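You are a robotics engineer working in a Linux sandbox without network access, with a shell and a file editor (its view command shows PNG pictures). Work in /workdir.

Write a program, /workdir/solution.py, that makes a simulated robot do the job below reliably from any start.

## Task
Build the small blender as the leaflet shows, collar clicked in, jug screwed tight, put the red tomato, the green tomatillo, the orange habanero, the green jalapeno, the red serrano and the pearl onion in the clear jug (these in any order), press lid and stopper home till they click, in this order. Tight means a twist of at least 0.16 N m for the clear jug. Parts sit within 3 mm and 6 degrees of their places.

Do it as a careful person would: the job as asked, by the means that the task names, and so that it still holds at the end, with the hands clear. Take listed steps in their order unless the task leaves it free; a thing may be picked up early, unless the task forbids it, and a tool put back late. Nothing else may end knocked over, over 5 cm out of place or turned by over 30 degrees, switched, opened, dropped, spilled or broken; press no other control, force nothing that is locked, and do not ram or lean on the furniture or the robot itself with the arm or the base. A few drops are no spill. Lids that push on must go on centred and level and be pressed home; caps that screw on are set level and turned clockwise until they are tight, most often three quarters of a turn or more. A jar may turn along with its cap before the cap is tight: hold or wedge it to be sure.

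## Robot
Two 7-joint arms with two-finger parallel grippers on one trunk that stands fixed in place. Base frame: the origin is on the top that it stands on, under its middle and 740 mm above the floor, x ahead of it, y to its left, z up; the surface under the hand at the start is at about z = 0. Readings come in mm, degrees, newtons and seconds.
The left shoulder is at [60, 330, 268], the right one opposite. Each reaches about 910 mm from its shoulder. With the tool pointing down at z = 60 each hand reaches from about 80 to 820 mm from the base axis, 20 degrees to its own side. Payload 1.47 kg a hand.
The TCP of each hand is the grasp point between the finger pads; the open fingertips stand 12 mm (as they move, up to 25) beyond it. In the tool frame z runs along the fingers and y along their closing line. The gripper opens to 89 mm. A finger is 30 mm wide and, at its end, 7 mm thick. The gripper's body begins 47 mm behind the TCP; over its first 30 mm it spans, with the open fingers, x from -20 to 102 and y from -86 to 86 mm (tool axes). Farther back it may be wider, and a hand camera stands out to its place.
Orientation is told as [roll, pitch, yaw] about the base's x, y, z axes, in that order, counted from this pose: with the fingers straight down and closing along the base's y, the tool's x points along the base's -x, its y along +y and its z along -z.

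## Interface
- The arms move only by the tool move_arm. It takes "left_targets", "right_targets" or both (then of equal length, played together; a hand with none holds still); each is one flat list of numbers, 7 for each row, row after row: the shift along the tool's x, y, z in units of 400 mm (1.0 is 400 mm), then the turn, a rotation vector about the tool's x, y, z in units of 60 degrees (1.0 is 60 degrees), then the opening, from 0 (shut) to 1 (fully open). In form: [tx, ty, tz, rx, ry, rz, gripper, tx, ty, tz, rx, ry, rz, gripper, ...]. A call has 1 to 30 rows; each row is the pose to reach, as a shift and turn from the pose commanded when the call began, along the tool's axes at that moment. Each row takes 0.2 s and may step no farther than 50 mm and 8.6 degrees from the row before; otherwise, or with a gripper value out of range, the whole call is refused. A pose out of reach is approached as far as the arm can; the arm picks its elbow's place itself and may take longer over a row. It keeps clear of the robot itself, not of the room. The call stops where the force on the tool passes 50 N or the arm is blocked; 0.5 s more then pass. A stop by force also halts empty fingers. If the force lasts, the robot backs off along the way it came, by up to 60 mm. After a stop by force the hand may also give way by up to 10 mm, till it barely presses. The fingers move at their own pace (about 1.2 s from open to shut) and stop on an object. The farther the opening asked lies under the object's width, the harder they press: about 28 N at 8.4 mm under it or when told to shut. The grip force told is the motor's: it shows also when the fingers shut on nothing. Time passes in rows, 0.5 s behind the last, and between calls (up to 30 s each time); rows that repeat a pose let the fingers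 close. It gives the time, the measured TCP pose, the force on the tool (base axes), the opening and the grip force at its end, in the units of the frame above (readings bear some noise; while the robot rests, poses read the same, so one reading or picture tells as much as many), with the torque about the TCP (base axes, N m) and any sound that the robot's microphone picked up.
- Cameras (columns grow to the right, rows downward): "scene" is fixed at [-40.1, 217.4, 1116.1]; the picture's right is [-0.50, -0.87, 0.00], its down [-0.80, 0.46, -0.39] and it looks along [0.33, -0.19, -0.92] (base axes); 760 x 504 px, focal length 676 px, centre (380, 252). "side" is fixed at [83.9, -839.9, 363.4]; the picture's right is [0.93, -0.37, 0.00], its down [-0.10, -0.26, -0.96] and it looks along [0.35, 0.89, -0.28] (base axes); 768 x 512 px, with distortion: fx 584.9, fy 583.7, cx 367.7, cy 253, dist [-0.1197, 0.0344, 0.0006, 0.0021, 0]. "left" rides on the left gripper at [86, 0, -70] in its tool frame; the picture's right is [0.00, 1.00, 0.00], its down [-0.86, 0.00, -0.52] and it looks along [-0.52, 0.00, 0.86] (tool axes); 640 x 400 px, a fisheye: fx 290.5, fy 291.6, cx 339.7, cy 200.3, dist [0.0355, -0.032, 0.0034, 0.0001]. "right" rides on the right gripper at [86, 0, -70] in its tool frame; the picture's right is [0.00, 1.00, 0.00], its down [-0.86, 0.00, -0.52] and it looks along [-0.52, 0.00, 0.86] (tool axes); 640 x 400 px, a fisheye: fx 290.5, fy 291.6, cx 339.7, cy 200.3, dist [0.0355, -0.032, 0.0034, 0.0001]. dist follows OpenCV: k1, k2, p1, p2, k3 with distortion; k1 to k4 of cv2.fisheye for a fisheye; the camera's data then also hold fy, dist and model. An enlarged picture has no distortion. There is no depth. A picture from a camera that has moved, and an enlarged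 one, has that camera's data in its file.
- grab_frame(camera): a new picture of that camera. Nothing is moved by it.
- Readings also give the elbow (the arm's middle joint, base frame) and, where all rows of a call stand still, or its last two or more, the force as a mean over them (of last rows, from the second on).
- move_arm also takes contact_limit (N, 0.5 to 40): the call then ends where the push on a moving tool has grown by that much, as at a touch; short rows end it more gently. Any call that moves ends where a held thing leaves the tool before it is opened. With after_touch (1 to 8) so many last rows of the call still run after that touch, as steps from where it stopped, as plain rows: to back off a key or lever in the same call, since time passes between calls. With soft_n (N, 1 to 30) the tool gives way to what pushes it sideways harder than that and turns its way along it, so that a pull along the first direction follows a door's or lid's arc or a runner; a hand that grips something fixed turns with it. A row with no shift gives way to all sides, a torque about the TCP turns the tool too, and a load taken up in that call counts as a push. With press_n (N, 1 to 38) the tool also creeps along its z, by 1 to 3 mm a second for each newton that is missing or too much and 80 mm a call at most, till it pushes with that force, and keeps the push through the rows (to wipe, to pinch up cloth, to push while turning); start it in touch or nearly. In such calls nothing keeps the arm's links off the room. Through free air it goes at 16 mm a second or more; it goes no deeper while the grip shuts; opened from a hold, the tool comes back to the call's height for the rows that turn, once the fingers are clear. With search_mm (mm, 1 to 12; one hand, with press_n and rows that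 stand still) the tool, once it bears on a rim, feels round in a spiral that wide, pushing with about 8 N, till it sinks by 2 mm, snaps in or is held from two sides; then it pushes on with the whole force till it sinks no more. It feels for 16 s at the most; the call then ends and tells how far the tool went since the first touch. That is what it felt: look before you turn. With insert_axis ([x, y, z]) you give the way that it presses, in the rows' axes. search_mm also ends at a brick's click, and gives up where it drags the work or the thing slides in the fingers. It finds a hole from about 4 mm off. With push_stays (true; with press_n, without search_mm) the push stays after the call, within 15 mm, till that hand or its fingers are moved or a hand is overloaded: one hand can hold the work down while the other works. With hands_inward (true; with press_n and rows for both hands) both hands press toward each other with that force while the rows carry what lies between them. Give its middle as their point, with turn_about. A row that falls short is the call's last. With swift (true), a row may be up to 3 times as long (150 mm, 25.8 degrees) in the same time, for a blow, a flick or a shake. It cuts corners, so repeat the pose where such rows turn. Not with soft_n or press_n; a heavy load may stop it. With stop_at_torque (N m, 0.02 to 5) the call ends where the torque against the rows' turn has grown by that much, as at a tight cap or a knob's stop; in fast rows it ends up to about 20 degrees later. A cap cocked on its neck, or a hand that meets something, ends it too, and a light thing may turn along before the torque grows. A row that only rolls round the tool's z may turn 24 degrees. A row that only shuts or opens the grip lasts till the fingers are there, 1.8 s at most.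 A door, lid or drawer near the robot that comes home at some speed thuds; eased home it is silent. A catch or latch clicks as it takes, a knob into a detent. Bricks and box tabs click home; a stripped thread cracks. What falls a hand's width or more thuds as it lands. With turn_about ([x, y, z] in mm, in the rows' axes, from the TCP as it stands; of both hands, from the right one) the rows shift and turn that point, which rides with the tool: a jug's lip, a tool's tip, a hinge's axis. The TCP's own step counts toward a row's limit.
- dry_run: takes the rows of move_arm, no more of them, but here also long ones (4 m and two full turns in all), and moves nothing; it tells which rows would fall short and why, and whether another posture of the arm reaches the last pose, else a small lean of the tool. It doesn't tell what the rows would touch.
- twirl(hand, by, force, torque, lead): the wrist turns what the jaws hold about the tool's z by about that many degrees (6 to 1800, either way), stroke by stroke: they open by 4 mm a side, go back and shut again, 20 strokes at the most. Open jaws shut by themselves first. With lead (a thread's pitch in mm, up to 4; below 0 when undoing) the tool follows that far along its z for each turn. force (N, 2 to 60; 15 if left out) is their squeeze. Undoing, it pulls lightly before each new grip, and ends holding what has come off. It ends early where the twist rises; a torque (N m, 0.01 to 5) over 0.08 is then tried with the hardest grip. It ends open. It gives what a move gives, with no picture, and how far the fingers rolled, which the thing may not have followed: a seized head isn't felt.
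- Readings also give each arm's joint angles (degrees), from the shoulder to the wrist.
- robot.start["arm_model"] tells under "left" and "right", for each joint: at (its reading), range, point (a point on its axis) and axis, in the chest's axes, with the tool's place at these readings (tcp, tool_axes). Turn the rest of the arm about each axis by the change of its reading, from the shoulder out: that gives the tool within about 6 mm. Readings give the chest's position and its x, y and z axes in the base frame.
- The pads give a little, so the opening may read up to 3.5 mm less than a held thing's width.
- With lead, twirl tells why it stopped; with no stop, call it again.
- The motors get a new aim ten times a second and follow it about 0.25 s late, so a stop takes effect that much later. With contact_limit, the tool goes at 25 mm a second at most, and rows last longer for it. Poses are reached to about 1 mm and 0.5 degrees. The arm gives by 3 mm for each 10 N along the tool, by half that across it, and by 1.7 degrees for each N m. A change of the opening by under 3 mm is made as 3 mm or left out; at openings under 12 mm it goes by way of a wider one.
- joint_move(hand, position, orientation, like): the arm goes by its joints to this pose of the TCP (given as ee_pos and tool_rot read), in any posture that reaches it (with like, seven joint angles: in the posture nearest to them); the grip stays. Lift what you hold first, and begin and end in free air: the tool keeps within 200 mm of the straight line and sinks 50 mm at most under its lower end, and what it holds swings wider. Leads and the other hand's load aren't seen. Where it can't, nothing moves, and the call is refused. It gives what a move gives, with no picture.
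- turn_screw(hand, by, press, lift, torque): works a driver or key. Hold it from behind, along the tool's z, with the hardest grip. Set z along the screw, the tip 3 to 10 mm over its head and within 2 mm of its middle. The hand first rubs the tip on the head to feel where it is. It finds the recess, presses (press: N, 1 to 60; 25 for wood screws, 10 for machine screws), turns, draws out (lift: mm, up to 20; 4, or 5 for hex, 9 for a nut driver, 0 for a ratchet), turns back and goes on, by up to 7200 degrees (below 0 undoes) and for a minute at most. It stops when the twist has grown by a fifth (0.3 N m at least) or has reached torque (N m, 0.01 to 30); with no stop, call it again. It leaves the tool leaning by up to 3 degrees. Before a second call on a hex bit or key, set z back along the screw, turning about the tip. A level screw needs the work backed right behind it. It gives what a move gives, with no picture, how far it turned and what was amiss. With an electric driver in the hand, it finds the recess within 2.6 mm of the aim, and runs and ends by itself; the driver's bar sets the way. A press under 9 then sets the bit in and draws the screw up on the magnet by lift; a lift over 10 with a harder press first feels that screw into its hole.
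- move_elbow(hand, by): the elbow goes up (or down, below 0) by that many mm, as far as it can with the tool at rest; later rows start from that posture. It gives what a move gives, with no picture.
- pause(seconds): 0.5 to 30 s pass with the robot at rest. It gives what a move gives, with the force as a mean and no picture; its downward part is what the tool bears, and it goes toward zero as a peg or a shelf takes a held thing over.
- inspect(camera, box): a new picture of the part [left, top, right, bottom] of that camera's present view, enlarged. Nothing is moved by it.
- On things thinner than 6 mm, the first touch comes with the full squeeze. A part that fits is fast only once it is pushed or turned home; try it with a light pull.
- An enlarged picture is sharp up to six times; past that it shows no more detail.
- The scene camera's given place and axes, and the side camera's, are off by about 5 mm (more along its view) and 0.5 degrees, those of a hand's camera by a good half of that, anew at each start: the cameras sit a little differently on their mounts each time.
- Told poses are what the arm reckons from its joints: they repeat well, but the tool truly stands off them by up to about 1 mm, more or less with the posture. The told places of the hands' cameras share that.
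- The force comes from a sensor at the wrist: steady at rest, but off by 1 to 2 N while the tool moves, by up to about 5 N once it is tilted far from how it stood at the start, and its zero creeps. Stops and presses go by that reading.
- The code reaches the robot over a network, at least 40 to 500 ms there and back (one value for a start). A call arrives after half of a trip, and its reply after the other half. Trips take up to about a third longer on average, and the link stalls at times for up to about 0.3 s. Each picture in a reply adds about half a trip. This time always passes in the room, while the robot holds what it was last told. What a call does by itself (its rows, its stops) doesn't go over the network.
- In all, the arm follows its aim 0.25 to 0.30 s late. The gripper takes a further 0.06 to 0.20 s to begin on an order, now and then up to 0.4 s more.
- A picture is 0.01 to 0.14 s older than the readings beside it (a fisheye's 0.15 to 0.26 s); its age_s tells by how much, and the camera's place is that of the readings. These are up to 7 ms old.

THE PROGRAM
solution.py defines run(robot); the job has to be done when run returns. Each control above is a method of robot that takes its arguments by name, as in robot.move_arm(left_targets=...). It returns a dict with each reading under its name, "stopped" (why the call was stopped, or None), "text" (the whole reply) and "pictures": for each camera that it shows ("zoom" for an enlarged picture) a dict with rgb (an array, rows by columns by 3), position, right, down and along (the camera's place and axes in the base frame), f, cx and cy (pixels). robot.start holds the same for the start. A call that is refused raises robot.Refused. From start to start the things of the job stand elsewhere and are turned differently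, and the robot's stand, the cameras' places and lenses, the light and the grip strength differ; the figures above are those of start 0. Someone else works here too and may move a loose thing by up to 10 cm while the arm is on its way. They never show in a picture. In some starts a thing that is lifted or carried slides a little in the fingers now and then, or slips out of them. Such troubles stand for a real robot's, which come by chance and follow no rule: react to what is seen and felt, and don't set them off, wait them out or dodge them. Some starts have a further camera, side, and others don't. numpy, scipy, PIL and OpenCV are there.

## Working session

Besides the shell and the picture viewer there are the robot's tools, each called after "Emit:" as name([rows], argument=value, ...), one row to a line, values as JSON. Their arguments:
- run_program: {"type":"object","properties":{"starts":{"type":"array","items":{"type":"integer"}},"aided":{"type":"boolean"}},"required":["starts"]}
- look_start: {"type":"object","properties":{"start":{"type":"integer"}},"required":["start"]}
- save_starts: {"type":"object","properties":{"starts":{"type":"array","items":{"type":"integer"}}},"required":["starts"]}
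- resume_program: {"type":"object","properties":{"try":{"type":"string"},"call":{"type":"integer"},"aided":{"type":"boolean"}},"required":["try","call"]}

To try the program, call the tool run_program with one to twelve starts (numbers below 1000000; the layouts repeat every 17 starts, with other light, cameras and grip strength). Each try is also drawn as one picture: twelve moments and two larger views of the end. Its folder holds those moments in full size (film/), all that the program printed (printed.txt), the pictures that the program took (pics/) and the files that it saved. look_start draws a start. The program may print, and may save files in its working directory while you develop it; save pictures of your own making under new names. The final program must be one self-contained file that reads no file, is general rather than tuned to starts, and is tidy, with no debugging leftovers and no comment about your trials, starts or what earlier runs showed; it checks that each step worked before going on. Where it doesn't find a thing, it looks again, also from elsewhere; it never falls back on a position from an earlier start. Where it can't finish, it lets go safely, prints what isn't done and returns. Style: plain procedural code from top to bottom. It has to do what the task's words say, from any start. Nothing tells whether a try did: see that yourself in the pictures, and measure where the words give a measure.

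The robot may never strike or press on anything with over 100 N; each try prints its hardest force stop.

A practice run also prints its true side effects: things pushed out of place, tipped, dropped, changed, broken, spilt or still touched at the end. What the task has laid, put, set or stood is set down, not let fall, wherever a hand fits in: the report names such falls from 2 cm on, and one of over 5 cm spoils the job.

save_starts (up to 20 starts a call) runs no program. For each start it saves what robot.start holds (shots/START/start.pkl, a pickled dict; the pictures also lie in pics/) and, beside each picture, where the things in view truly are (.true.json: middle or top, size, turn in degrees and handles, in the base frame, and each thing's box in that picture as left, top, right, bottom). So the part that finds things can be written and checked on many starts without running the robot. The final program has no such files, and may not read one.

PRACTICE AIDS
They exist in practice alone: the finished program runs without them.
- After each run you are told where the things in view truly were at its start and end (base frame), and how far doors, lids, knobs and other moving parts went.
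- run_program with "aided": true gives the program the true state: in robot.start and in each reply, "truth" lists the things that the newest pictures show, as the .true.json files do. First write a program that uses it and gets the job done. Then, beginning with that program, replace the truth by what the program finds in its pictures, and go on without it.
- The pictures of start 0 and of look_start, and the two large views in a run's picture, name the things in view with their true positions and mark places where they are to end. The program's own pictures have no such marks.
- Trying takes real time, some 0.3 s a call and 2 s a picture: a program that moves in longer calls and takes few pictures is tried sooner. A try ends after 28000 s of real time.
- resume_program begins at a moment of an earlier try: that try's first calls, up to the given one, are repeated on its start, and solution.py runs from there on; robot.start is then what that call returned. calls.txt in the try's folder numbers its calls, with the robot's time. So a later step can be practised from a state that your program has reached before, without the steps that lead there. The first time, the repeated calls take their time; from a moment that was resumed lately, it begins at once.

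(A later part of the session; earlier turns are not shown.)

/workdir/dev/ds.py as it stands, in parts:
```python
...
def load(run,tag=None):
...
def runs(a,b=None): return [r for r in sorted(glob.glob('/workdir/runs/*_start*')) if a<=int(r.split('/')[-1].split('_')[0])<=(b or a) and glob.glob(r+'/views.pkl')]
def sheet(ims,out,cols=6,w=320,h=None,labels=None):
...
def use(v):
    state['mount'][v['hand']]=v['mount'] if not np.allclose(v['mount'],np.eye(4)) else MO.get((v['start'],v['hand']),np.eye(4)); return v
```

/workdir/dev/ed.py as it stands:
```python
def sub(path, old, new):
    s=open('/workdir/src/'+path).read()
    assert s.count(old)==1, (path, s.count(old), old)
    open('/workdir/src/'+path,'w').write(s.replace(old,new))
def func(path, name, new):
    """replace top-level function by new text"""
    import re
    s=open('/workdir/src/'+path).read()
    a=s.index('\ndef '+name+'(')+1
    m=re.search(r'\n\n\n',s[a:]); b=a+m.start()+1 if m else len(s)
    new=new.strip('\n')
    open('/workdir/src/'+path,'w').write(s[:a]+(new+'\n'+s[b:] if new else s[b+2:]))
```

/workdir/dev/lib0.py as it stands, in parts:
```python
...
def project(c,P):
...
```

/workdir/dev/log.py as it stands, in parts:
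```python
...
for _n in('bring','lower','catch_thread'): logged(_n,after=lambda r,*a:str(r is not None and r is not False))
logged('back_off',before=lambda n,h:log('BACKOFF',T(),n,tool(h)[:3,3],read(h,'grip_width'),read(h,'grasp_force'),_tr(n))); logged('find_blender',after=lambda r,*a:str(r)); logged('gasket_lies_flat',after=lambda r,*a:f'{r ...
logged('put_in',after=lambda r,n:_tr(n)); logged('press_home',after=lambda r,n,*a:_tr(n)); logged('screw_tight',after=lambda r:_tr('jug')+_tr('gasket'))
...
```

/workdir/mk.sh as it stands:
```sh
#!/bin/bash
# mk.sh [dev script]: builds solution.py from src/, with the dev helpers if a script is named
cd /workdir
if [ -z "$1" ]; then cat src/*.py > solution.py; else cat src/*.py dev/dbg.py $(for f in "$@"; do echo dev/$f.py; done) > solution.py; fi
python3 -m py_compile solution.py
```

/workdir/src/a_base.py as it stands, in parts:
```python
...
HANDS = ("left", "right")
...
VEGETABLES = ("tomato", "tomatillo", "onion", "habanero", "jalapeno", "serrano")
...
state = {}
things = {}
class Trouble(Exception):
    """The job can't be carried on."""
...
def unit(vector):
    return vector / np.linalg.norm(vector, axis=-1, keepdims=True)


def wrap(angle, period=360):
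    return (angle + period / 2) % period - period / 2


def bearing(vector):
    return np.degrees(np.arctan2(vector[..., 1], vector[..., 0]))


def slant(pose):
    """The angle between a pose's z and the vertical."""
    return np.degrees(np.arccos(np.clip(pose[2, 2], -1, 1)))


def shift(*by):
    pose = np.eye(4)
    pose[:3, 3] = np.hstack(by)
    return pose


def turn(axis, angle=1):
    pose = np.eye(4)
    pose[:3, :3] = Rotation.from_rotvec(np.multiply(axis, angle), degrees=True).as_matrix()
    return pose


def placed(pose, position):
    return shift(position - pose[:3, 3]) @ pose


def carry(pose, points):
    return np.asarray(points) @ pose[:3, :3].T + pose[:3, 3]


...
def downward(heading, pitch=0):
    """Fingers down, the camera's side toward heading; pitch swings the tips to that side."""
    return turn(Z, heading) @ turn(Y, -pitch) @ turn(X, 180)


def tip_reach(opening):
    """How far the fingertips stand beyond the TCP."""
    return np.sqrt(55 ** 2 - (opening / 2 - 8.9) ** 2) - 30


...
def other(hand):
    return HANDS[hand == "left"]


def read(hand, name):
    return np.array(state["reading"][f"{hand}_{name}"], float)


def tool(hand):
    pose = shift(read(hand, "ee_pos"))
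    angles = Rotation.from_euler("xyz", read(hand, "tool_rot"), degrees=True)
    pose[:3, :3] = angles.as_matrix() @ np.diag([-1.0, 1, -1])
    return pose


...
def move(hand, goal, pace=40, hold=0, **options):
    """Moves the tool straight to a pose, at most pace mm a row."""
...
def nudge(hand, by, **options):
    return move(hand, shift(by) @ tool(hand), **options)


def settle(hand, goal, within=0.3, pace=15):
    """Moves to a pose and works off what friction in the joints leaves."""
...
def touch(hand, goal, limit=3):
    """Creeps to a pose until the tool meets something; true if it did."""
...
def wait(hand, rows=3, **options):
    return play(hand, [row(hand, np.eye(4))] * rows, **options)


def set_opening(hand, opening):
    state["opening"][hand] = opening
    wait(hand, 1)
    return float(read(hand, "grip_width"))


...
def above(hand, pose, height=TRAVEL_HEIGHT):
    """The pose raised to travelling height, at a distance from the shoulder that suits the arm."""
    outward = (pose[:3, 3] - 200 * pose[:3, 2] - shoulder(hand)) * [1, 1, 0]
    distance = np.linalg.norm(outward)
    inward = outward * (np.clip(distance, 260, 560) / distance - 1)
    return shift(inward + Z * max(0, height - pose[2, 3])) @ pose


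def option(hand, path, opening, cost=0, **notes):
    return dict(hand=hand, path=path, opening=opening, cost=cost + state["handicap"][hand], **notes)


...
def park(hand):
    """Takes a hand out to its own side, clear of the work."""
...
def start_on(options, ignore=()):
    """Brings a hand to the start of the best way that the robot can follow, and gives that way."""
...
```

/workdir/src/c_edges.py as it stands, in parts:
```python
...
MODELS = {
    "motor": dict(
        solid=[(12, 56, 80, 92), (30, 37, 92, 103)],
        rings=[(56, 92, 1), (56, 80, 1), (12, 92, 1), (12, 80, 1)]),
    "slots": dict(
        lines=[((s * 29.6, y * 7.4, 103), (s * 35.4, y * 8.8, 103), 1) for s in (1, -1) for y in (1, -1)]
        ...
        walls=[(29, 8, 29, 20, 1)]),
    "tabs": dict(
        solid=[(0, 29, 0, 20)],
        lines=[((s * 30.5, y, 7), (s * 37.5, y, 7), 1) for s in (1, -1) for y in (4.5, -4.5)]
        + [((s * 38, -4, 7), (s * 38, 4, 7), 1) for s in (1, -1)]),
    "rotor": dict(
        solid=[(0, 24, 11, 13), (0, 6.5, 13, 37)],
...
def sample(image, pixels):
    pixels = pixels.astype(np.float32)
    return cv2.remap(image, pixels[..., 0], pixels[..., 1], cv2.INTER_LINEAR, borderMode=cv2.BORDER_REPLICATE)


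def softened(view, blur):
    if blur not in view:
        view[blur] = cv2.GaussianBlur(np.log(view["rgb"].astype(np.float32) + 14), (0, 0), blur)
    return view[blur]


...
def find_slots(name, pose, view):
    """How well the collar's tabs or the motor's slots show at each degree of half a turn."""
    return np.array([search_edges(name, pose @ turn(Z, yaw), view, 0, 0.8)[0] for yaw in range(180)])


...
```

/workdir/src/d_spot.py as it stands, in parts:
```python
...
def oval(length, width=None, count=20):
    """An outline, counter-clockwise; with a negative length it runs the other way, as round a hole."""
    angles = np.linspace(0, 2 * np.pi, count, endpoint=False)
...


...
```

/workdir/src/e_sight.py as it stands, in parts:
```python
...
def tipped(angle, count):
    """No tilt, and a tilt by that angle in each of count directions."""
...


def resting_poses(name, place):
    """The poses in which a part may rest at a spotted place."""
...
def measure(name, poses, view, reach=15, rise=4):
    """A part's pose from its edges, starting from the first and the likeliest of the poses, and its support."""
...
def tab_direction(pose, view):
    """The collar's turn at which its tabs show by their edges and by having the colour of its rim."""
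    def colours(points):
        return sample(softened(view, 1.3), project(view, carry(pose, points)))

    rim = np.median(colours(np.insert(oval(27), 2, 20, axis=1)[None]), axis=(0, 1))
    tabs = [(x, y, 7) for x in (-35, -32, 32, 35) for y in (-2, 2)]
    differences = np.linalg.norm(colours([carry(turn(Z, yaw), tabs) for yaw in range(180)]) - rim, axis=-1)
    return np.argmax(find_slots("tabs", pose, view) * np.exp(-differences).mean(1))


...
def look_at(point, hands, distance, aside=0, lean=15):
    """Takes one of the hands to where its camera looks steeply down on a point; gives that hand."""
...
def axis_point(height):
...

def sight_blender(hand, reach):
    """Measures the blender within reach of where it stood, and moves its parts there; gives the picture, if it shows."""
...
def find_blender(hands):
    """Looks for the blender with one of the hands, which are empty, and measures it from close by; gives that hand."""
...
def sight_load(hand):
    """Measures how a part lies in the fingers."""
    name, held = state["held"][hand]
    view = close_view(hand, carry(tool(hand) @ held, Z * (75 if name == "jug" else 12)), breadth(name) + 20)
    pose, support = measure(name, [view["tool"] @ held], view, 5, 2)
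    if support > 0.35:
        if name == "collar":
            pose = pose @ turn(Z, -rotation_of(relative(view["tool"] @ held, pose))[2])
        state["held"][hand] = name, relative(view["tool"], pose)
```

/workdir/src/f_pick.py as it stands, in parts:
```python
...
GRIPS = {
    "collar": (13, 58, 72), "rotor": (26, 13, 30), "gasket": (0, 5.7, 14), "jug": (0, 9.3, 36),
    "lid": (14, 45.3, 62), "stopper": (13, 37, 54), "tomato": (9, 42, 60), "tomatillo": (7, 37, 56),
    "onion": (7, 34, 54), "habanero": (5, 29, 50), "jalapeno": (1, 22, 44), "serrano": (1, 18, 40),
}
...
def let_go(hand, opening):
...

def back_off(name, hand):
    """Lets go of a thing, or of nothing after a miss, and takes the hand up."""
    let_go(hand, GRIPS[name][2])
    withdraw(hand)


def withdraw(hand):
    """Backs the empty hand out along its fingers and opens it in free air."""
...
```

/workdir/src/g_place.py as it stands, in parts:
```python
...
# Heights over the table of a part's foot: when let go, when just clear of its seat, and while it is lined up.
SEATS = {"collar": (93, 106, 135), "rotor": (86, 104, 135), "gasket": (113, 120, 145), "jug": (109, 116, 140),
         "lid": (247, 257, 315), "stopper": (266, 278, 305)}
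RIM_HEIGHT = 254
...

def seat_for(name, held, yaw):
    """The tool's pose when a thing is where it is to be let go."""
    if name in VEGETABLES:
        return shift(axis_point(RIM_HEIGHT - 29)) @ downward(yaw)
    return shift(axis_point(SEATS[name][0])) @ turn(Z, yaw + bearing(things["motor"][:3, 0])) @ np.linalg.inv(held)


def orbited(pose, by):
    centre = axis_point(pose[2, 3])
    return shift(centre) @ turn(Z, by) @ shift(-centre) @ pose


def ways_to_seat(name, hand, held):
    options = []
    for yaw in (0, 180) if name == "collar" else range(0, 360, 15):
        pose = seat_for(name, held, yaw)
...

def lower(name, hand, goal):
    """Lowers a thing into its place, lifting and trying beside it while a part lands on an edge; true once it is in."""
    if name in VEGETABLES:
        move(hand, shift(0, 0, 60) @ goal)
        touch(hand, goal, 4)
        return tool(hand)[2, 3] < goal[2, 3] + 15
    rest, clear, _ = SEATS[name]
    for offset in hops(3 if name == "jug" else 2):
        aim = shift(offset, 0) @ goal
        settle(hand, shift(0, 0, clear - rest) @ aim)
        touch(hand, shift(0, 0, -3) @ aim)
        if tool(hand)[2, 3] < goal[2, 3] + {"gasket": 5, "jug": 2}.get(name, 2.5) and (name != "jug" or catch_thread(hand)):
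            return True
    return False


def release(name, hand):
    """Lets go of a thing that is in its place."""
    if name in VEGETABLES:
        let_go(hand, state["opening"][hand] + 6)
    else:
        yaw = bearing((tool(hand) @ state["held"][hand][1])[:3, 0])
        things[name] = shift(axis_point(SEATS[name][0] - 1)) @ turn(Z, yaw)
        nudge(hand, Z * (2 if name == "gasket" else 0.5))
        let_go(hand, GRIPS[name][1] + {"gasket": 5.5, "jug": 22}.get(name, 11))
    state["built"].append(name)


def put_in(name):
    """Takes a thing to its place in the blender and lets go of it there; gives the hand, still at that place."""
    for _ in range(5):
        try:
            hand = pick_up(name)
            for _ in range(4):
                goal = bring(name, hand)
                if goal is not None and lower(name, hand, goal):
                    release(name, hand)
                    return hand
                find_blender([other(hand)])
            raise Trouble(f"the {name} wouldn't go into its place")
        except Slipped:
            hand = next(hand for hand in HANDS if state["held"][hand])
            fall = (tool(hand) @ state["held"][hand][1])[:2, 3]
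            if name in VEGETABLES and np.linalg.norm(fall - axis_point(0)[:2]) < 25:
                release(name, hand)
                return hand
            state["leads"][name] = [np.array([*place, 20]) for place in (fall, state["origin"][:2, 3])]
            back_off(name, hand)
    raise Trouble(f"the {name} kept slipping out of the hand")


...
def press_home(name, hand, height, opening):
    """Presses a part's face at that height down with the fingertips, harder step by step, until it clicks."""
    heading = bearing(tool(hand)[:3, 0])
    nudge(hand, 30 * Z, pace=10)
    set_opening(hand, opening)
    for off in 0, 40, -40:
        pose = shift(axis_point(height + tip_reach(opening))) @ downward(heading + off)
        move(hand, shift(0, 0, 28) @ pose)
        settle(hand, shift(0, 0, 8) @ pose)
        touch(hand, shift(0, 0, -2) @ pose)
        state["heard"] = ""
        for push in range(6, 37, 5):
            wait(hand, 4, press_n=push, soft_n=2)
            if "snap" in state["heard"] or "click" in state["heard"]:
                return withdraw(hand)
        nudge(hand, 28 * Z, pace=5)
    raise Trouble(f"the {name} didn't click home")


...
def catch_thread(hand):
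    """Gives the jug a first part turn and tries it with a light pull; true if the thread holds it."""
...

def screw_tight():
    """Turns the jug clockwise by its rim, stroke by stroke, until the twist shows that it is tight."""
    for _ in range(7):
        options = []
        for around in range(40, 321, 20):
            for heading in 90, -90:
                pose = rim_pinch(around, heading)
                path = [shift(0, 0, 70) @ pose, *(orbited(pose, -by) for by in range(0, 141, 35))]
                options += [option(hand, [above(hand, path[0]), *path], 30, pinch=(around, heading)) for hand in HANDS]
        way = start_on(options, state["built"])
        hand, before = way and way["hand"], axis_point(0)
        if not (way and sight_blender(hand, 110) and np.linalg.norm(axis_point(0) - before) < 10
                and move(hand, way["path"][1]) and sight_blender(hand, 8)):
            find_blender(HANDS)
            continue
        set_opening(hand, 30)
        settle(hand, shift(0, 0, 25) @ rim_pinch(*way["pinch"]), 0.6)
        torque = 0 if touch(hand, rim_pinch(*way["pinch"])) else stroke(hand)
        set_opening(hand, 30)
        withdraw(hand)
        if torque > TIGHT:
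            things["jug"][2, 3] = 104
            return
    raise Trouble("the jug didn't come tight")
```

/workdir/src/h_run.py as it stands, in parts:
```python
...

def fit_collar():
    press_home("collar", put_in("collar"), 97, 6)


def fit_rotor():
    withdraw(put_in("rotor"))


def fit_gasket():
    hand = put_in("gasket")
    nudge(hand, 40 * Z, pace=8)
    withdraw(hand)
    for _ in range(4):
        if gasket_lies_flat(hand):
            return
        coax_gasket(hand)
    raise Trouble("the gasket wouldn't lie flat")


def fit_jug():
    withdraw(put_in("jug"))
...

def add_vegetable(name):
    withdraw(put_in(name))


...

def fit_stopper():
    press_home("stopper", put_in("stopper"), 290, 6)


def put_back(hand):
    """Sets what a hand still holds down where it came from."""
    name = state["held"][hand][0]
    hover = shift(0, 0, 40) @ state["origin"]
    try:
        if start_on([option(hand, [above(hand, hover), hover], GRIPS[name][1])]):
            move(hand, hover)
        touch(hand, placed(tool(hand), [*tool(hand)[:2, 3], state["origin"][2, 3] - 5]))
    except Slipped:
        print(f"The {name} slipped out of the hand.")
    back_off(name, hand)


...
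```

```bash
cd /workdir && grep -ln "47" dev/e1*.py dev/e2*.py; cat dev/e19.py | head -50; grep -n "gasket" runs/036_start6/log.txt runs/036_start9/log.txt | grep -v measure | cut -c1-190 | head -24; cat > dev/t15.py <<'E'
exec(open('/workdir/dev/ds.py').read())
W={1:[16,17,18,21],4:[28,29,30,31],6:[39,41],9:[28,29]}
V=[v for r in runs(36) for v in load(r) if v['no'] in W[v['start']]]
sheet([(255*(v['rgb']/255.)**0.7) for v in V],'m1.png',4,440,400,[f"{v['start']} {v['no']} {v['tag'][:22]}" for v in V])
E
python3 dev/t15.py
```

```text
dev/e17.py
dev/e18.py
dev/e19.py
dev/e20.py
def run(robot):
    init(robot); h='left'; side=start_of(1)['pictures']['side']
    M=np.array([401.6,-173,112])
    p,Q=pose(h); S['jin']=Q.T@rz(-47); S['open'][h]=0
    for i in range(4):
        orbit(h,M,-15,step=3,hold=2,press_n=2,soft_n=2); jrep(h,f'turn{i}'); tr('red gasket','teal motor unit'); print('   tq',axtq(h,M))
    grip(h,30); jrep(h,'open'); still(h,5); jrep(h,'open'); zoom('side',side,M+[0,0,60],100)
    shift(h,pose(h)[1]@[0,0,-70]); jrep(h,'away')
runs/036_start6/log.txt:65:   278       take gasket right: True w=4.3 f=26.0 TRUE gasket [285.0, 143.0, 142.0] yaw -103.0 tilt 0 z [140.0, 144.0]
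runs/036_start6/log.txt:71:   290     bring gasket right: True
runs/036_start6/log.txt:72:   300       touch right: True short [0.27 0.25 2.09] F [ 0.5 -0.2 -0.1] TRUE gasket [393.0, -195.0, 114.0] yaw -123.0 tilt 0 z [112.0, 116.0]
runs/036_start6/log.txt:73:   300     lower gasket right: True
runs/036_start6/log.txt:74:   302   put_in gasket: TRUE gasket [393.0, -194.0, 103.0] yaw -126.0 tilt 5 z [98.0, 109.0]
runs/036_start6/log.txt:78:   314   gasket_lies_flat right: True TRUE gasket [393.0, -194.0, 103.0] yaw -126.0 tilt 5 z [98.0, 109.0]
runs/036_start6/log.txt:79:   314 fit_gasket : done TRUE gasket [393.0, -194.0, 103.0] yaw -126.0 tilt 5 z [98.0, 109.0]
runs/036_start9/log.txt:64:   267       take gasket left: True w=4.3 f=26.3 TRUE gasket [268.0, 50.0, 144.0] yaw -74.0 tilt 3 z [141.0, 147.0]
runs/036_start9/log.txt:70:   278     bring gasket left: True
runs/036_start9/log.txt:71:   287       touch left: True short [-0.08  0.2   2.38] F [1.6 0.2 2.1] TRUE gasket [305.0, -229.0, 114.0] yaw -135.0 tilt 1 z [111.0, 116.0]
runs/036_start9/log.txt:72:   287     lower gasket left: True
runs/036_start9/log.txt:73:   290   put_in gasket: TRUE gasket [304.0, -229.0, 107.0] yaw -135.0 tilt 12 z [99.0, 114.0]
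runs/036_start9/log.txt:77:   300   gasket_lies_flat left: False TRUE gasket [304.0, -229.0, 107.0] yaw -135.0 tilt 12 z [99.0, 114.0]
runs/036_start9/log.txt:79:   329   coax_gasket left: TRUE gasket [304.0, -229.0, 107.0] yaw -135.0 tilt 12 z [99.0, 114.0]
runs/036_start9/log.txt:83:   332   gasket_lies_flat left: False TRUE gasket [304.0, -229.0, 107.0] yaw -135.0 tilt 12 z [99.0, 114.0]
runs/036_start9/log.txt:85:   365   coax_gasket left: TRUE gasket [304.0, -229.0, 107.0] yaw -135.0 tilt 12 z [99.0, 114.0]
runs/036_start9/log.txt:89:   368   gasket_lies_flat left: False TRUE gasket [304.0, -229.0, 107.0] yaw -135.0 tilt 12 z [99.0, 114.0]
runs/036_start9/log.txt:91:   398   coax_gasket left: TRUE gasket [304.0, -229.0, 107.0] yaw -135.0 tilt 12 z [99.0, 114.0]
runs/036_start9/log.txt:95:   401   gasket_lies_flat left: False TRUE gasket [304.0, -229.0, 107.0] yaw -135.0 tilt 12 z [99.0, 114.0]
runs/036_start9/log.txt:97:   434   coax_gasket left: TRUE gasket [304.0, -229.0, 107.0] yaw -135.0 tilt 12 z [99.0, 114.0]
```

View /workdir/my/m1.png

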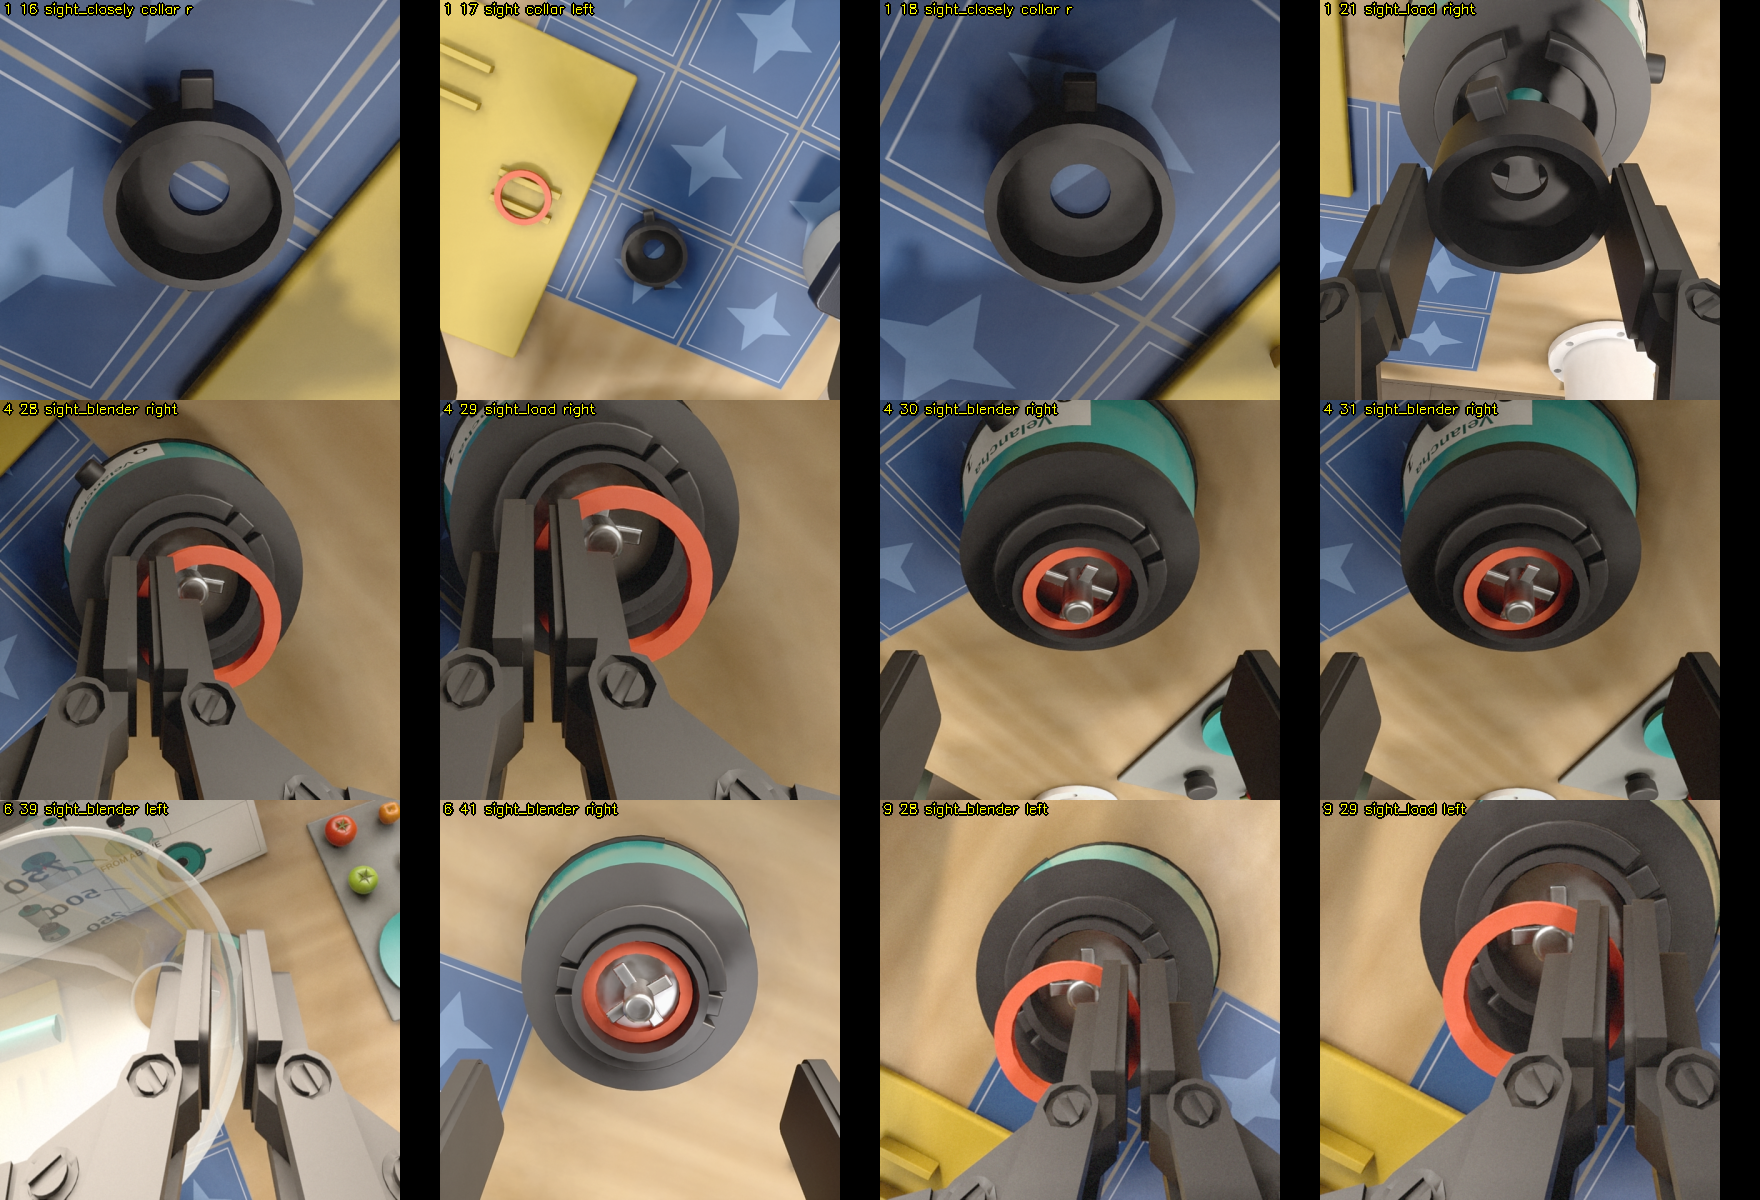

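```bash
cd /workdir && cat > dev/t18.py <<'E'
exec(open('/workdir/dev/ds.py').read())
import collections
D=[]
for r in runs(32,36):
    for v in load(r):
        if 'collar' in v['tag'] or (v['tag'].startswith('sight_load') and v['load'][0]=='collar'):
            use(v)
            T=v['true']['collar']
            pose,su=measure('collar',[T]+([] if v.get('load') else resting_poses('collar',T)),v,5)
            if su<0.45: print('low',r,v['tag'],su); continue
            pose=pose@turn(Z,wrap(v['raw']['collar']['yaw']-bearing(pose[:3,0])))
            v.pop(1.3,None); [v.pop(k) for k in list(v) if isinstance(k,int)]
            D.append((v,pose,state['mount'][v['hand']]))
print(collections.Counter(v['tag'].split()[0] for v,_,_ in D))
pickle.dump(D,open('/workdir/my/collars.pkl','wb'))
E
OMP_NUM_THREADS=1 python3 dev/t18.py; cat > dev/t19.py <<'E'
exec(open('/workdir/dev/ds.py').read())
D=pickle.load(open('/workdir/my/collars.pkl','rb'))
ims=[];lab=[]
for v,pose,m in D:
    state['mount'][v['hand']]=m
    e=wrap(tab_direction(pose,v),180)
    # unwrap polar
    A=np.radians(np.arange(-90,270,1.0)); R=np.arange(24,46,0.4)
    P=np.stack([np.outer(R,np.cos(A)),np.outer(R,np.sin(A)),np.full((len(R),len(A)),7)],-1)
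    im=sample(v['rgb'],project(v,carry(pose,P)))
    ims.append(255*(im/255.)**0.55); lab.append(f"{v['start']} {v['tag'][:9]} {e:.0f}")
print([l.split()[-1] for l in lab])
sheet(ims,'m1.png',4,450,72,lab)
E
OMP_NUM_THREADS=1 python3 dev/t19.py
```

```text
Counter({'look': 17, 'hover': 17, 'sight': 8, 'sight_closely': 8, 'sight_load': 7, 'bring': 2})
['0', '0', '0', '1', '-1', '-2', '-1', '0', '0', '1', '-1', '-1', '-1', '-1', '1', '1', '0', '4', '-1', '-2', '-1', '4', '1', '1', '1', '3', '-1', '-2', '-1', '0', '1', '-2', '1', '1', '-1', '-1', '0', '1', '-1', '-1', '-1', '0', '-1', '0', '1', '-16', '0', '18', '0', '21', '-1', '-1', '0', '-1', '0', '0', '0', '-1', '-1']
```

View /workdir/my/m1.png

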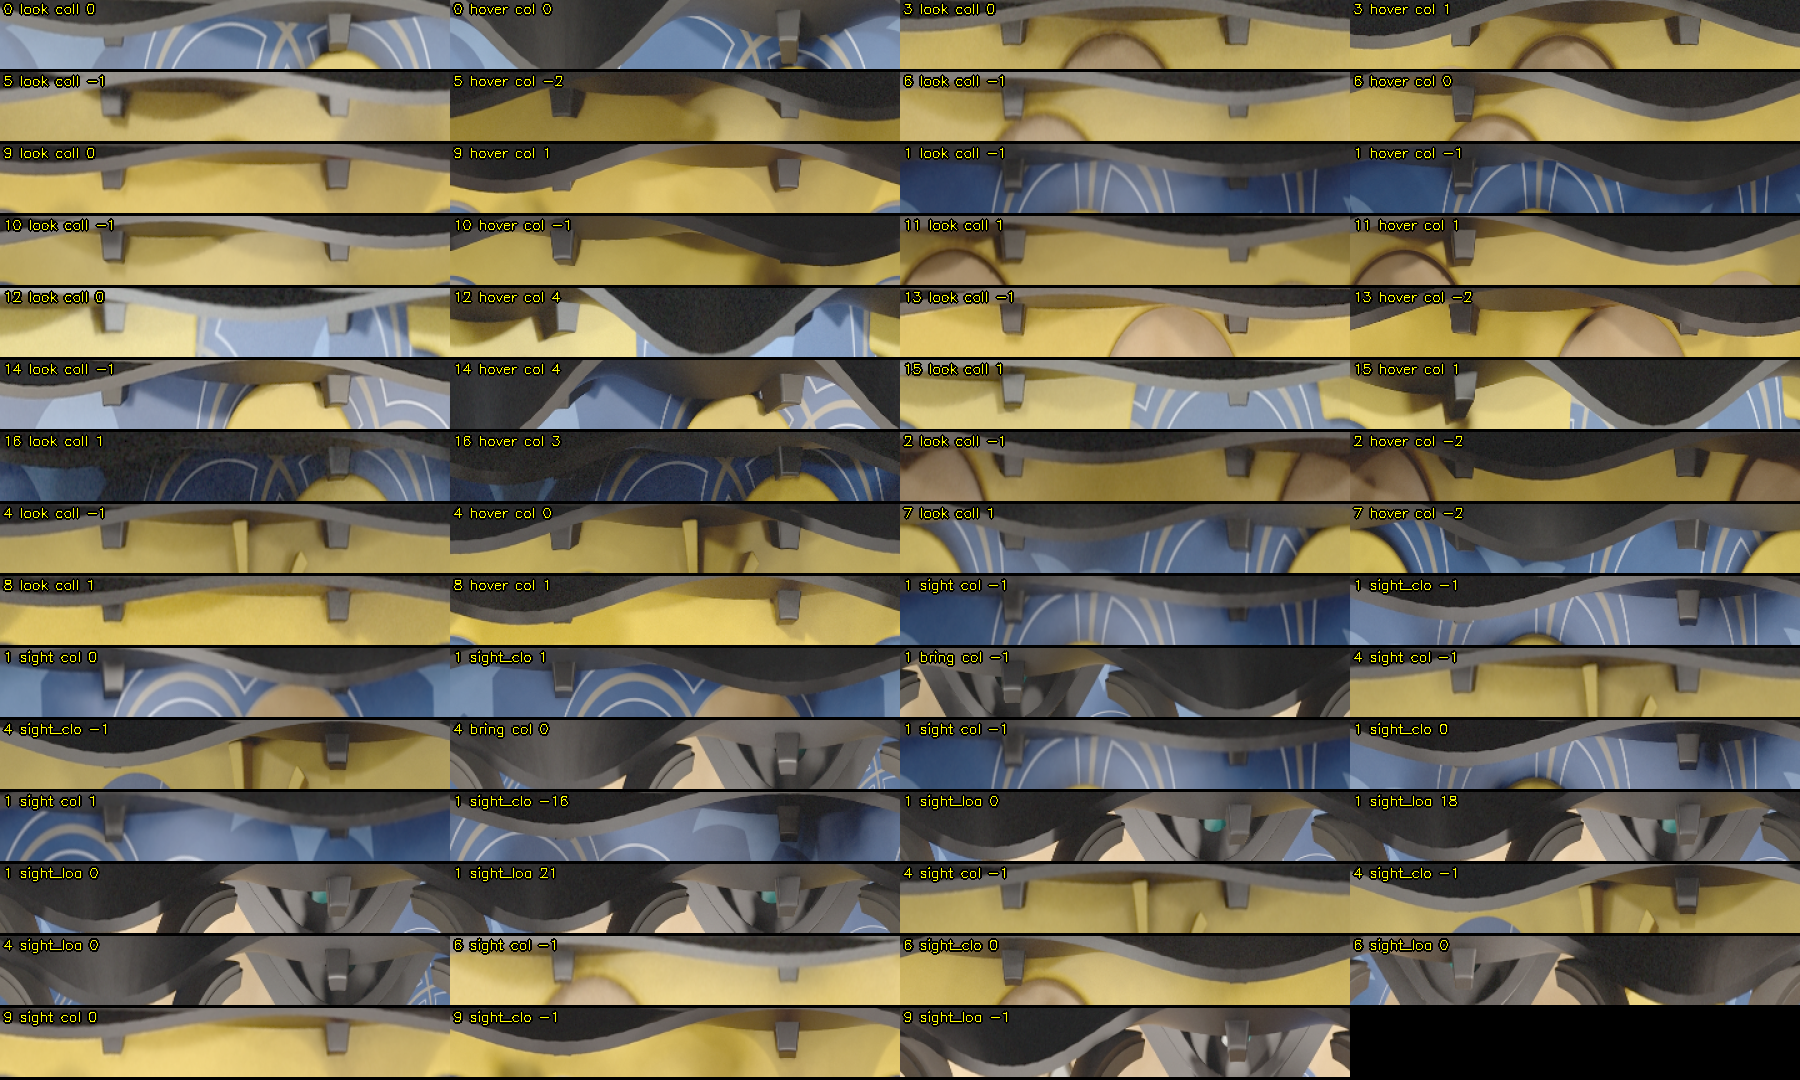

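```bash
cd /workdir && cat > dev/t19.py <<'E'
exec(open('/workdir/dev/ds.py').read())
D=pickle.load(open('/workdir/my/collars.pkl','rb'))
for k,L in dict(a=[((s*30.5,s*4.5,7),(s*37.5,s*4.5,7),1) for s in(1,-1)],b=[((s*30.5,-s*4.5,7),(s*37.5,-s*4.5,7),1) for s in(1,-1)],c=[((s*38,-4,7),(s*38,4,7),1) for s in(1,-1)]).items():
    MODELS[k]=dict(solid=[(0,29,0,20)],lines=L)
res=[]
for v,pose,m in D:
    state['mount'][v['hand']]=m
    col=lambda P:sample(softened(v,1.3),project(v,carry(pose,P)))
    rim=np.median(col(np.insert(oval(27),2,20,axis=1)[None]),axis=(0,1))
    tabs=[(x,y,7) for x in(-35,-32,32,35) for y in(-2,2)]
    d=col([carry(turn(Z,y),tabs) for y in range(180)])-rim
    c0=np.exp(-np.linalg.norm(d,axis=-1)).mean(1)
    ch=d-d.mean(-1,keepdims=True)
    c1=np.exp(-np.linalg.norm(ch,axis=-1)*4).mean(1)
    c2=np.exp(-np.linalg.norm(d-0.8*d.mean(-1,keepdims=True),axis=-1)*3).mean(1)
    a,b,c,t=[find_slots(k,pose,v) for k in('a','b','c','tabs')]
    row_=[]
    for s in t*c0,t*c1,t*c2,np.sqrt(a*b)*c1,np.sqrt(a*b)*c2,np.cbrt(a*b*c)*c1,np.cbrt(a*b*c)*c2,np.cbrt(a*b*c):
        y=wrap(np.arange(180),180); row_+=[y[s.argmax()],s[abs(y)<5].max()/s[abs(y)>9].max()]
    res.append(row_)
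res=np.array(res)
for i in range(0,res.shape[1],2): print('maxerr',np.sort(abs(res[:,i]))[-5:],'margin',np.sort(res[:,i+1])[:6])
E
OMP_NUM_THREADS=1 python3 dev/t19.py
```

```text
maxerr [ 4.  4. 16. 18. 21.] margin [0.75 0.85 0.9  1.01 1.03 1.04]
maxerr [ 3.  3. 19. 21. 27.] margin [0.78 0.83 0.83 1.19 1.24 1.27]
maxerr [ 3.  4. 19. 21. 27.] margin [0.88 0.9  0.91 1.2  1.22 1.27]
maxerr [ 3.  3. 35. 36. 56.] margin [0.69 0.74 0.99 1.04 1.49 1.49]
maxerr [ 3.  3.  4. 34. 36.] margin [0.76 0.79 1.09 1.1  1.12 1.21]
maxerr [ 3.  3.  3. 19. 21.] margin [0.79 0.84 1.03 1.27 1.3  1.44]
maxerr [ 3.  3.  4. 17. 18.] margin [0.83 0.85 1.21 1.24 1.26 1.37]
maxerr [ 4. 17. 17. 18. 55.] margin [0.79 0.8  0.86 0.93 1.1  1.13]/workdir/dev/t19.py:19: RuntimeWarning: invalid value encountered in scalar divide
  y=wrap(np.arange(180),180); row_+=[y[s.argmax()],s[abs(y)<5].max()/s[abs(y)>9].max()]
```

```bash
cd /workdir && python3 - <<'E'
exec(open('/workdir/dev/ed.py').read())
sub('c_edges.py','''    "tabs": dict(
        solid=[(0, 29, 0, 20)],
        lines=[((s * 30.5, y, 7), (s * 37.5, y, 7), 1) for s in (1, -1) for y in (4.5, -4.5)]
        + [((s * 38, -4, 7), (s * 38, 4, 7), 1) for s in (1, -1)]),
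''','''    "tab left": dict(solid=[(0, 29, 0, 20)], lines=[((s * 30.5, s * 4.5, 7), (s * 37.5, s * 4.5, 7), 1) for s in (1, -1)]),
    "tab right": dict(solid=[(0, 29, 0, 20)], lines=[((s * 30.5, s * -4.5, 7), (s * 37.5, s * -4.5, 7), 1) for s in (1, -1)]),
    "tab end": dict(solid=[(0, 29, 0, 20)], lines=[((s * 38, -4, 7), (s * 38, 4, 7), 1) for s in (1, -1)]),
''')
sub('e_sight.py','''    differences = np.linalg.norm(colours([carry(turn(Z, yaw), tabs) for yaw in range(180)]) - rim, axis=-1)
    return np.argmax(find_slots("tabs", pose, view) * np.exp(-differences).mean(1))''','''    differences = colours([carry(turn(Z, yaw), tabs) for yaw in range(180)]) - rim
    alike = np.exp(-3 * np.linalg.norm(differences - 0.8 * differences.mean(-1, keepdims=True), axis=-1)).mean(1)
    edges = np.prod([find_slots(edge, pose, view) for edge in ("tab left", "tab right", "tab end")], axis=0)
    return np.argmax(np.cbrt(edges) * alike)''')
sub('g_place.py','"gasket": (113, 120, 145)','"gasket": (112, 128, 148)')
func('g_place.py','seat_for','''
def seat_for(name, held, yaw):
    """The tool's pose when a thing is where it is to be let go.

    The fingers don't fit into the collar, so the gasket's free side is dipped down to its seat.
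    """
    if name in VEGETABLES:
        return shift(axis_point(RIM_HEIGHT - 29)) @ downward(yaw)
    centre = axis_point(SEATS[name][0])
    pose = shift(centre) @ turn(Z, yaw + bearing(things["motor"][:3, 0])) @ np.linalg.inv(held)
    if name == "gasket":
        free = unit(pose[:3, 1] * [1, 1, 0]) * np.sign(held[1, 3])
        pose = shift(centre - 22.7 * free) @ turn(np.cross(Z, free), 13) @ shift(24 * free - centre) @ pose
    return pose
''')
func('g_place.py','hops','''
def hops(name):
    """Small sideways offsets and turns, nearest first."""
    rings = range(1, 5 if name == "jug" else 3)
    turns = [turn(Z, angle) for angle in ((0, 5, -5) if name == "collar" else (0,))]
    return turns + [shift(offset, 0) for ring in rings for offset in oval(0.9 * ring, count=2 + 4 * ring)]
''')
func('g_place.py','bring','''
def bring(name, hand, checked):
    """Carries a thing over its seat and gives the tool's pose for letting it go; None if the blender isn't there.

    With checked, the other hand has just measured the blender, so it may be hidden from this one.
    """
    way = start_on(ways_to_seat(name, hand, state["held"][hand][1]), state["built"])
    before = axis_point(0)
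    if not way or not (sight_blender(hand, 110) or checked) or np.linalg.norm(axis_point(0) - before) > 5:
        return None
    if not move(hand, way["path"][1]) or not (sight_blender(hand, 5) or checked):
        return None
    if name not in VEGETABLES:
        sight_load(hand)
    return seat_for(name, state["held"][hand][1], way["yaw"])
''')
func('g_place.py','lower','''
def lower(name, hand, goal):
    """Lowers a thing into its place, lifting and trying beside it while a part lands on an edge; true once it is in."""
    if name in VEGETABLES:
        move(hand, shift(0, 0, 60) @ goal)
        touch(hand, goal, 4)
        return tool(hand)[2, 3] < goal[2, 3] + 15
    rest, clear, _ = SEATS[name]
    for hop in hops(name):
        aim = shift(axis_point(0)) @ hop @ shift(-axis_point(0)) @ goal
        settle(hand, shift(0, 0, clear - rest) @ aim)
        if not touch(hand, shift(0, 0, -6) @ aim):
            return False
        if tool(hand)[2, 3] < goal[2, 3] + {"gasket": 5, "jug": 2}.get(name, 2.5) and (name != "jug" or catch_thread(hand)):
            return True
    return False
''')
sub('g_place.py','''        nudge(hand, Z * (2 if name == "gasket" else 0.5))
        let_go(hand, GRIPS[name][1] + {"gasket": 5.5, "jug": 22}.get(name, 11))''','''        nudge(hand, 0.5 * Z)
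        let_go(hand, GRIPS[name][1] + {"gasket": 3.5, "jug": 22}.get(name, 11))''')
sub('g_place.py','''            for _ in range(4):
                goal = bring(name, hand)
                if goal is not None and lower(name, hand, goal):
                    release(name, hand)
                    return hand
                find_blender([other(hand)])
            raise Trouble(f"the {name} wouldn't go into its place")
''','''            for attempt in range(3):
                if attempt:
                    find_blender([other(hand)])
                goal = bring(name, hand, attempt > 0)
                if goal is not None and lower(name, hand, goal):
                    release(name, hand)
                    return hand
            put_back(hand)
''')
sub('g_place.py','''    raise Trouble(f"the {name} kept slipping out of the hand")''','''    raise Trouble(f"the {name} didn't get into its place")''')
func('g_place.py','gasket_lies_flat','''
def sight_gasket(hand):
    """Looks into the collar and gives the gasket's pose."""
    for aside in 0, 50, -50:
        view = look_at(axis_point(100), [hand], 170, aside, 5) and sight_blender(hand, 8)
        if view:
            hanging = [shift(axis_point(106)) @ tilt @ shift(0, 0, -2) for tilt in tipped(12, 8)[1:]]
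            pose, support = measure("gasket", [shift(axis_point(99)), *hanging], view, 1.5, 1.5)
            if support > 0.3:
                return pose
        else:
            find_blender([hand])
    raise Trouble("the gasket doesn't show in the collar")
''')
func('g_place.py','coax_gasket','''
def coax_gasket(pose):
    """Slides a finger over the collar's rim to push the raised side of a hanging gasket in; gives the hand."""
    inward = unit(pose[:3, 2] * [1, 1, 0])
    seats = [shift(axis_point(112 + tip_reach(55))) @ downward(bearing(inward) + side) for side in (90, -90)]
    way = start_on([option(hand, [above(hand, seat), shift(0, 0, 20) @ seat, seat], 55) for hand in HANDS for seat in seats],
                   state["built"])
    if not way:
        raise Trouble("the gasket hangs out of reach")
    hand, seat = way["hand"], way["path"][-1]
    set_opening(hand, 55)
    move(hand, way["path"][1])
    settle(hand, shift(0, 0, 7) @ seat)
    touch(hand, shift(0, 0, -3) @ seat)
    move(hand, shift(0.3 * Z + 5.5 * inward) @ placed(seat, [*seat[:2, 3], tool(hand)[2, 3]]), 1.5, hold=1)
    nudge(hand, -3 * inward + Z)
    withdraw(hand)
    return hand
''')
func('h_run.py','fit_gasket','''
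def fit_gasket():
    hand = put_in("gasket")
    nudge(hand, 40 * Z, pace=8)
    withdraw(hand)
    for _ in range(5):
        pose = sight_gasket(hand)
        if slant(pose) < 8 and pose[2, 3] < 103.5:
            return
        hand = coax_gasket(pose)
    raise Trouble("the gasket wouldn't lie flat")
''')
s=open('src/h_run.py').read(); a=s.index('def put_back'); b=s.index('def run')
pb=s[a:b]; open('src/h_run.py','w').write(s[:a]+s[b:])
pb=pb.replace('''    name = state["held"][hand][0]
''','''    name, held = state["held"][hand]
''').replace('''    back_off(name, hand)''','''    things[name] = state["origin"] @ held
    back_off(name, hand)''')
open('src/f_pick.py','a').write('\n\n'+pb.rstrip('\n')+'\n')
E
sed -i "s/logged('gasket_lies_flat',after=lambda r,\*a:f'{r} '+_tr('gasket'))/logged('sight_gasket',after=lambda r,*a:f'z {r[2,3]:.1f} tilt {slant(r):.1f} '+_tr('gasket'))/" dev/log.py
cat > dev/res.py <<'E'
# resume helper (dev only): dev/res_cfg.py gives RES_RUN, RES_STEP and optionally body()
def restore(robot,run_,step):
    with open(f'/workdir/runs/{run_}/states.pkl','rb') as f:
        while True:
            n,t,s,th=pickle.load(f)
            if n.strip()==step: break
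    state.update(s); state.update(robot=robot,reading=robot.start); things.clear(); things.update(th)
    wait('left',1)
def rest(step):
    order=['fit_collar','fit_rotor','fit_gasket','fit_jug','screw_tight']+['add_vegetable '+v for v in VEGETABLES]+['fit_lid','fit_stopper']
    for s in order[order.index(step):]:
        if s=='screw_tight' and step!=s: continue
        f,*a=s.split(); globals()[f](*a)
    for h in HANDS: park(h)
E
cat > dev/callno.py <<'E'
import sys,pickle,re
run=sys.argv[1]
C=[l for l in open(f'/workdir/runs/{run}/calls.txt')]
if len(sys.argv)>2:
    t=float(sys.argv[2]); print(''.join([l[:110].rstrip()+'\n' for l in C if (m:=re.search(r'([\d.]+) s',l)) and abs(float(m.group(1))-t)<2.5])); sys.exit()
with open(f'/workdir/runs/{run}/states.pkl','rb') as f:
    while True:
        try: n,t,s,th=pickle.load(f)
        except EOFError: break
        print(n,t,[l.split()[0] for l in C if (m:=re.search(r'([\d.]+) s',l)) and abs(float(m.group(1))-t)<0.11])
E
head -3 runs/036_start4/calls.txt | cut -c1-150; python3 dev/callno.py 036_start4;  python3 dev/callno.py 036_start4 297
```

```text
1 1.3 s move_arm
2 2.5 s move_arm
3 6.2 s joint_move
fit_collar  106.5 ['66']
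fit_rotor  179.1 ['116']
fit_gasket  237.4 ['160']
200 294.9 s move_arm
201 297.1 s move_arm
202 298.8 s joint_move
```

```bash
cd /workdir && python3 - <<'E'
exec(open('/workdir/dev/ed.py').read())
sub('g_place.py','''        state["heard"] = ""
        for push''','''        for push''')
sub('g_place.py','''    rest, clear, _ = SEATS[name]
''','''    rest, clear, _ = SEATS[name]
    state["heard"] = ""
''')
E
cat > dev/r1.py <<'E'
def run(robot):
    restore(robot,'036_start4','fit_gasket')
    state['built'].append('gasket'); things['gasket']=shift(axis_point(100)); hand='right'
    for _ in range(3):
        pose = sight_gasket(hand)
        if slant(pose) < 8 and pose[2, 3] < 103.5: break
        hand = coax_gasket(pose)
    rest('fit_jug')
E
./mk.sh log res r1
```

```text
(no output)
```

Emit:
resume_program(try="036_start4", call=201, aided=true)

```text
start 4: the program ran to its end; ended at 1592 s after 933 calls; force stops 0; side effects: none; picture: runs/037_start4/film.png
truly, at the start (base frame, mm): teal motor unit middle [324.0, 84.0, 52.0], turned -179.0 degrees; steel rotor middle [437.0, 295.0, 27.0], turned -40.0 degrees; red gasket middle [288.0, 330.0, 18.0], turned -90.0 degrees; black jug collar middle [318.0, 247.0, 18.0], turned -109.0 degrees; clear jug middle [431.0, 444.0, 44.0], turned 2.0 degrees; red tomato middle [476.0, -370.0, 26.0], turned -17.0 degrees; mini jug top [408.0, 487.0, 50.0], turned 2.0 degrees; green tomatillo middle [437.0, -309.0, 23.0], turned -17.0 degrees; orange habanero middle [418.0, -408.0, 23.0], turned -17.0 degrees; green jalapeno middle [351.0, -452.0, 16.0], turned 41.0 degrees; red serrano middle [311.0, -393.0, 14.0], turned 22.0 degrees; pearl onion middle [379.0, -349.0, 24.0], turned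 -57.0 degrees; teal jug lid middle [347.0, -236.0, 22.0], turned 123.0 degrees; black lid stopper middle [248.0, -324.0, 20.0], turned 123.0 degrees; yellow prep board middle [370.0, 345.0, 10.0], turned -90.0 degrees; blender leaflet middle [628.0, 102.0, 133.0], turned -91.0 degrees
truly, at the end (base frame, mm): teal motor unit middle [315.0, 81.0, 52.0], turned 162.0 degrees; steel rotor middle [313.0, 78.0, 105.0], turned -74.0 degrees; red gasket middle [315.0, 78.0, 102.0], turned -142.0 degrees; black jug collar middle [314.0, 78.0, 102.0], turned 162.0 degrees; clear jug middle [335.0, 83.0, 179.0], turned 13.0 degrees; red tomato middle [324.0, 71.0, 139.0], turned 60.0 degrees; mini jug top [314.0, 78.0, 136.0], turned 13.0 degrees; green tomatillo middle [298.0, 94.0, 147.0], turned 51.0 degrees; orange habanero middle [325.0, 100.0, 159.0], turned -115.0 degrees; green jalapeno middle [339.0, 70.0, 161.0], turned 73.0 degrees; red serrano middle [285.0, 92.0, 168.0], turned 71.0 degrees; pearl onion middle [293.0, 60.0, 156.0], turned -3.0 degrees; teal jug lid middle [314.0, 78.0, 260.0], turned 154.0 degrees; black lid stopper middle [314.0, 78.0, 276.0], turned 152.0 degrees; striped tortilla cloth middle [330.0, 608.0, 18.0], its own corners [[436.0, 572.0, 4.0], [384.0, 652.0, 7.0], [282.0, 581.0, 8.0], [367.0, 604.0, 22.0]], 19% lying open; yellow prep board middle [370.0, 345.0, 10.0], turned -90.0 degrees
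truly, parts that move: window handle turns from 0 (shut) to 90 (open) degrees: 0 at the start, 0 to 0 on the way, 0 at the end
```

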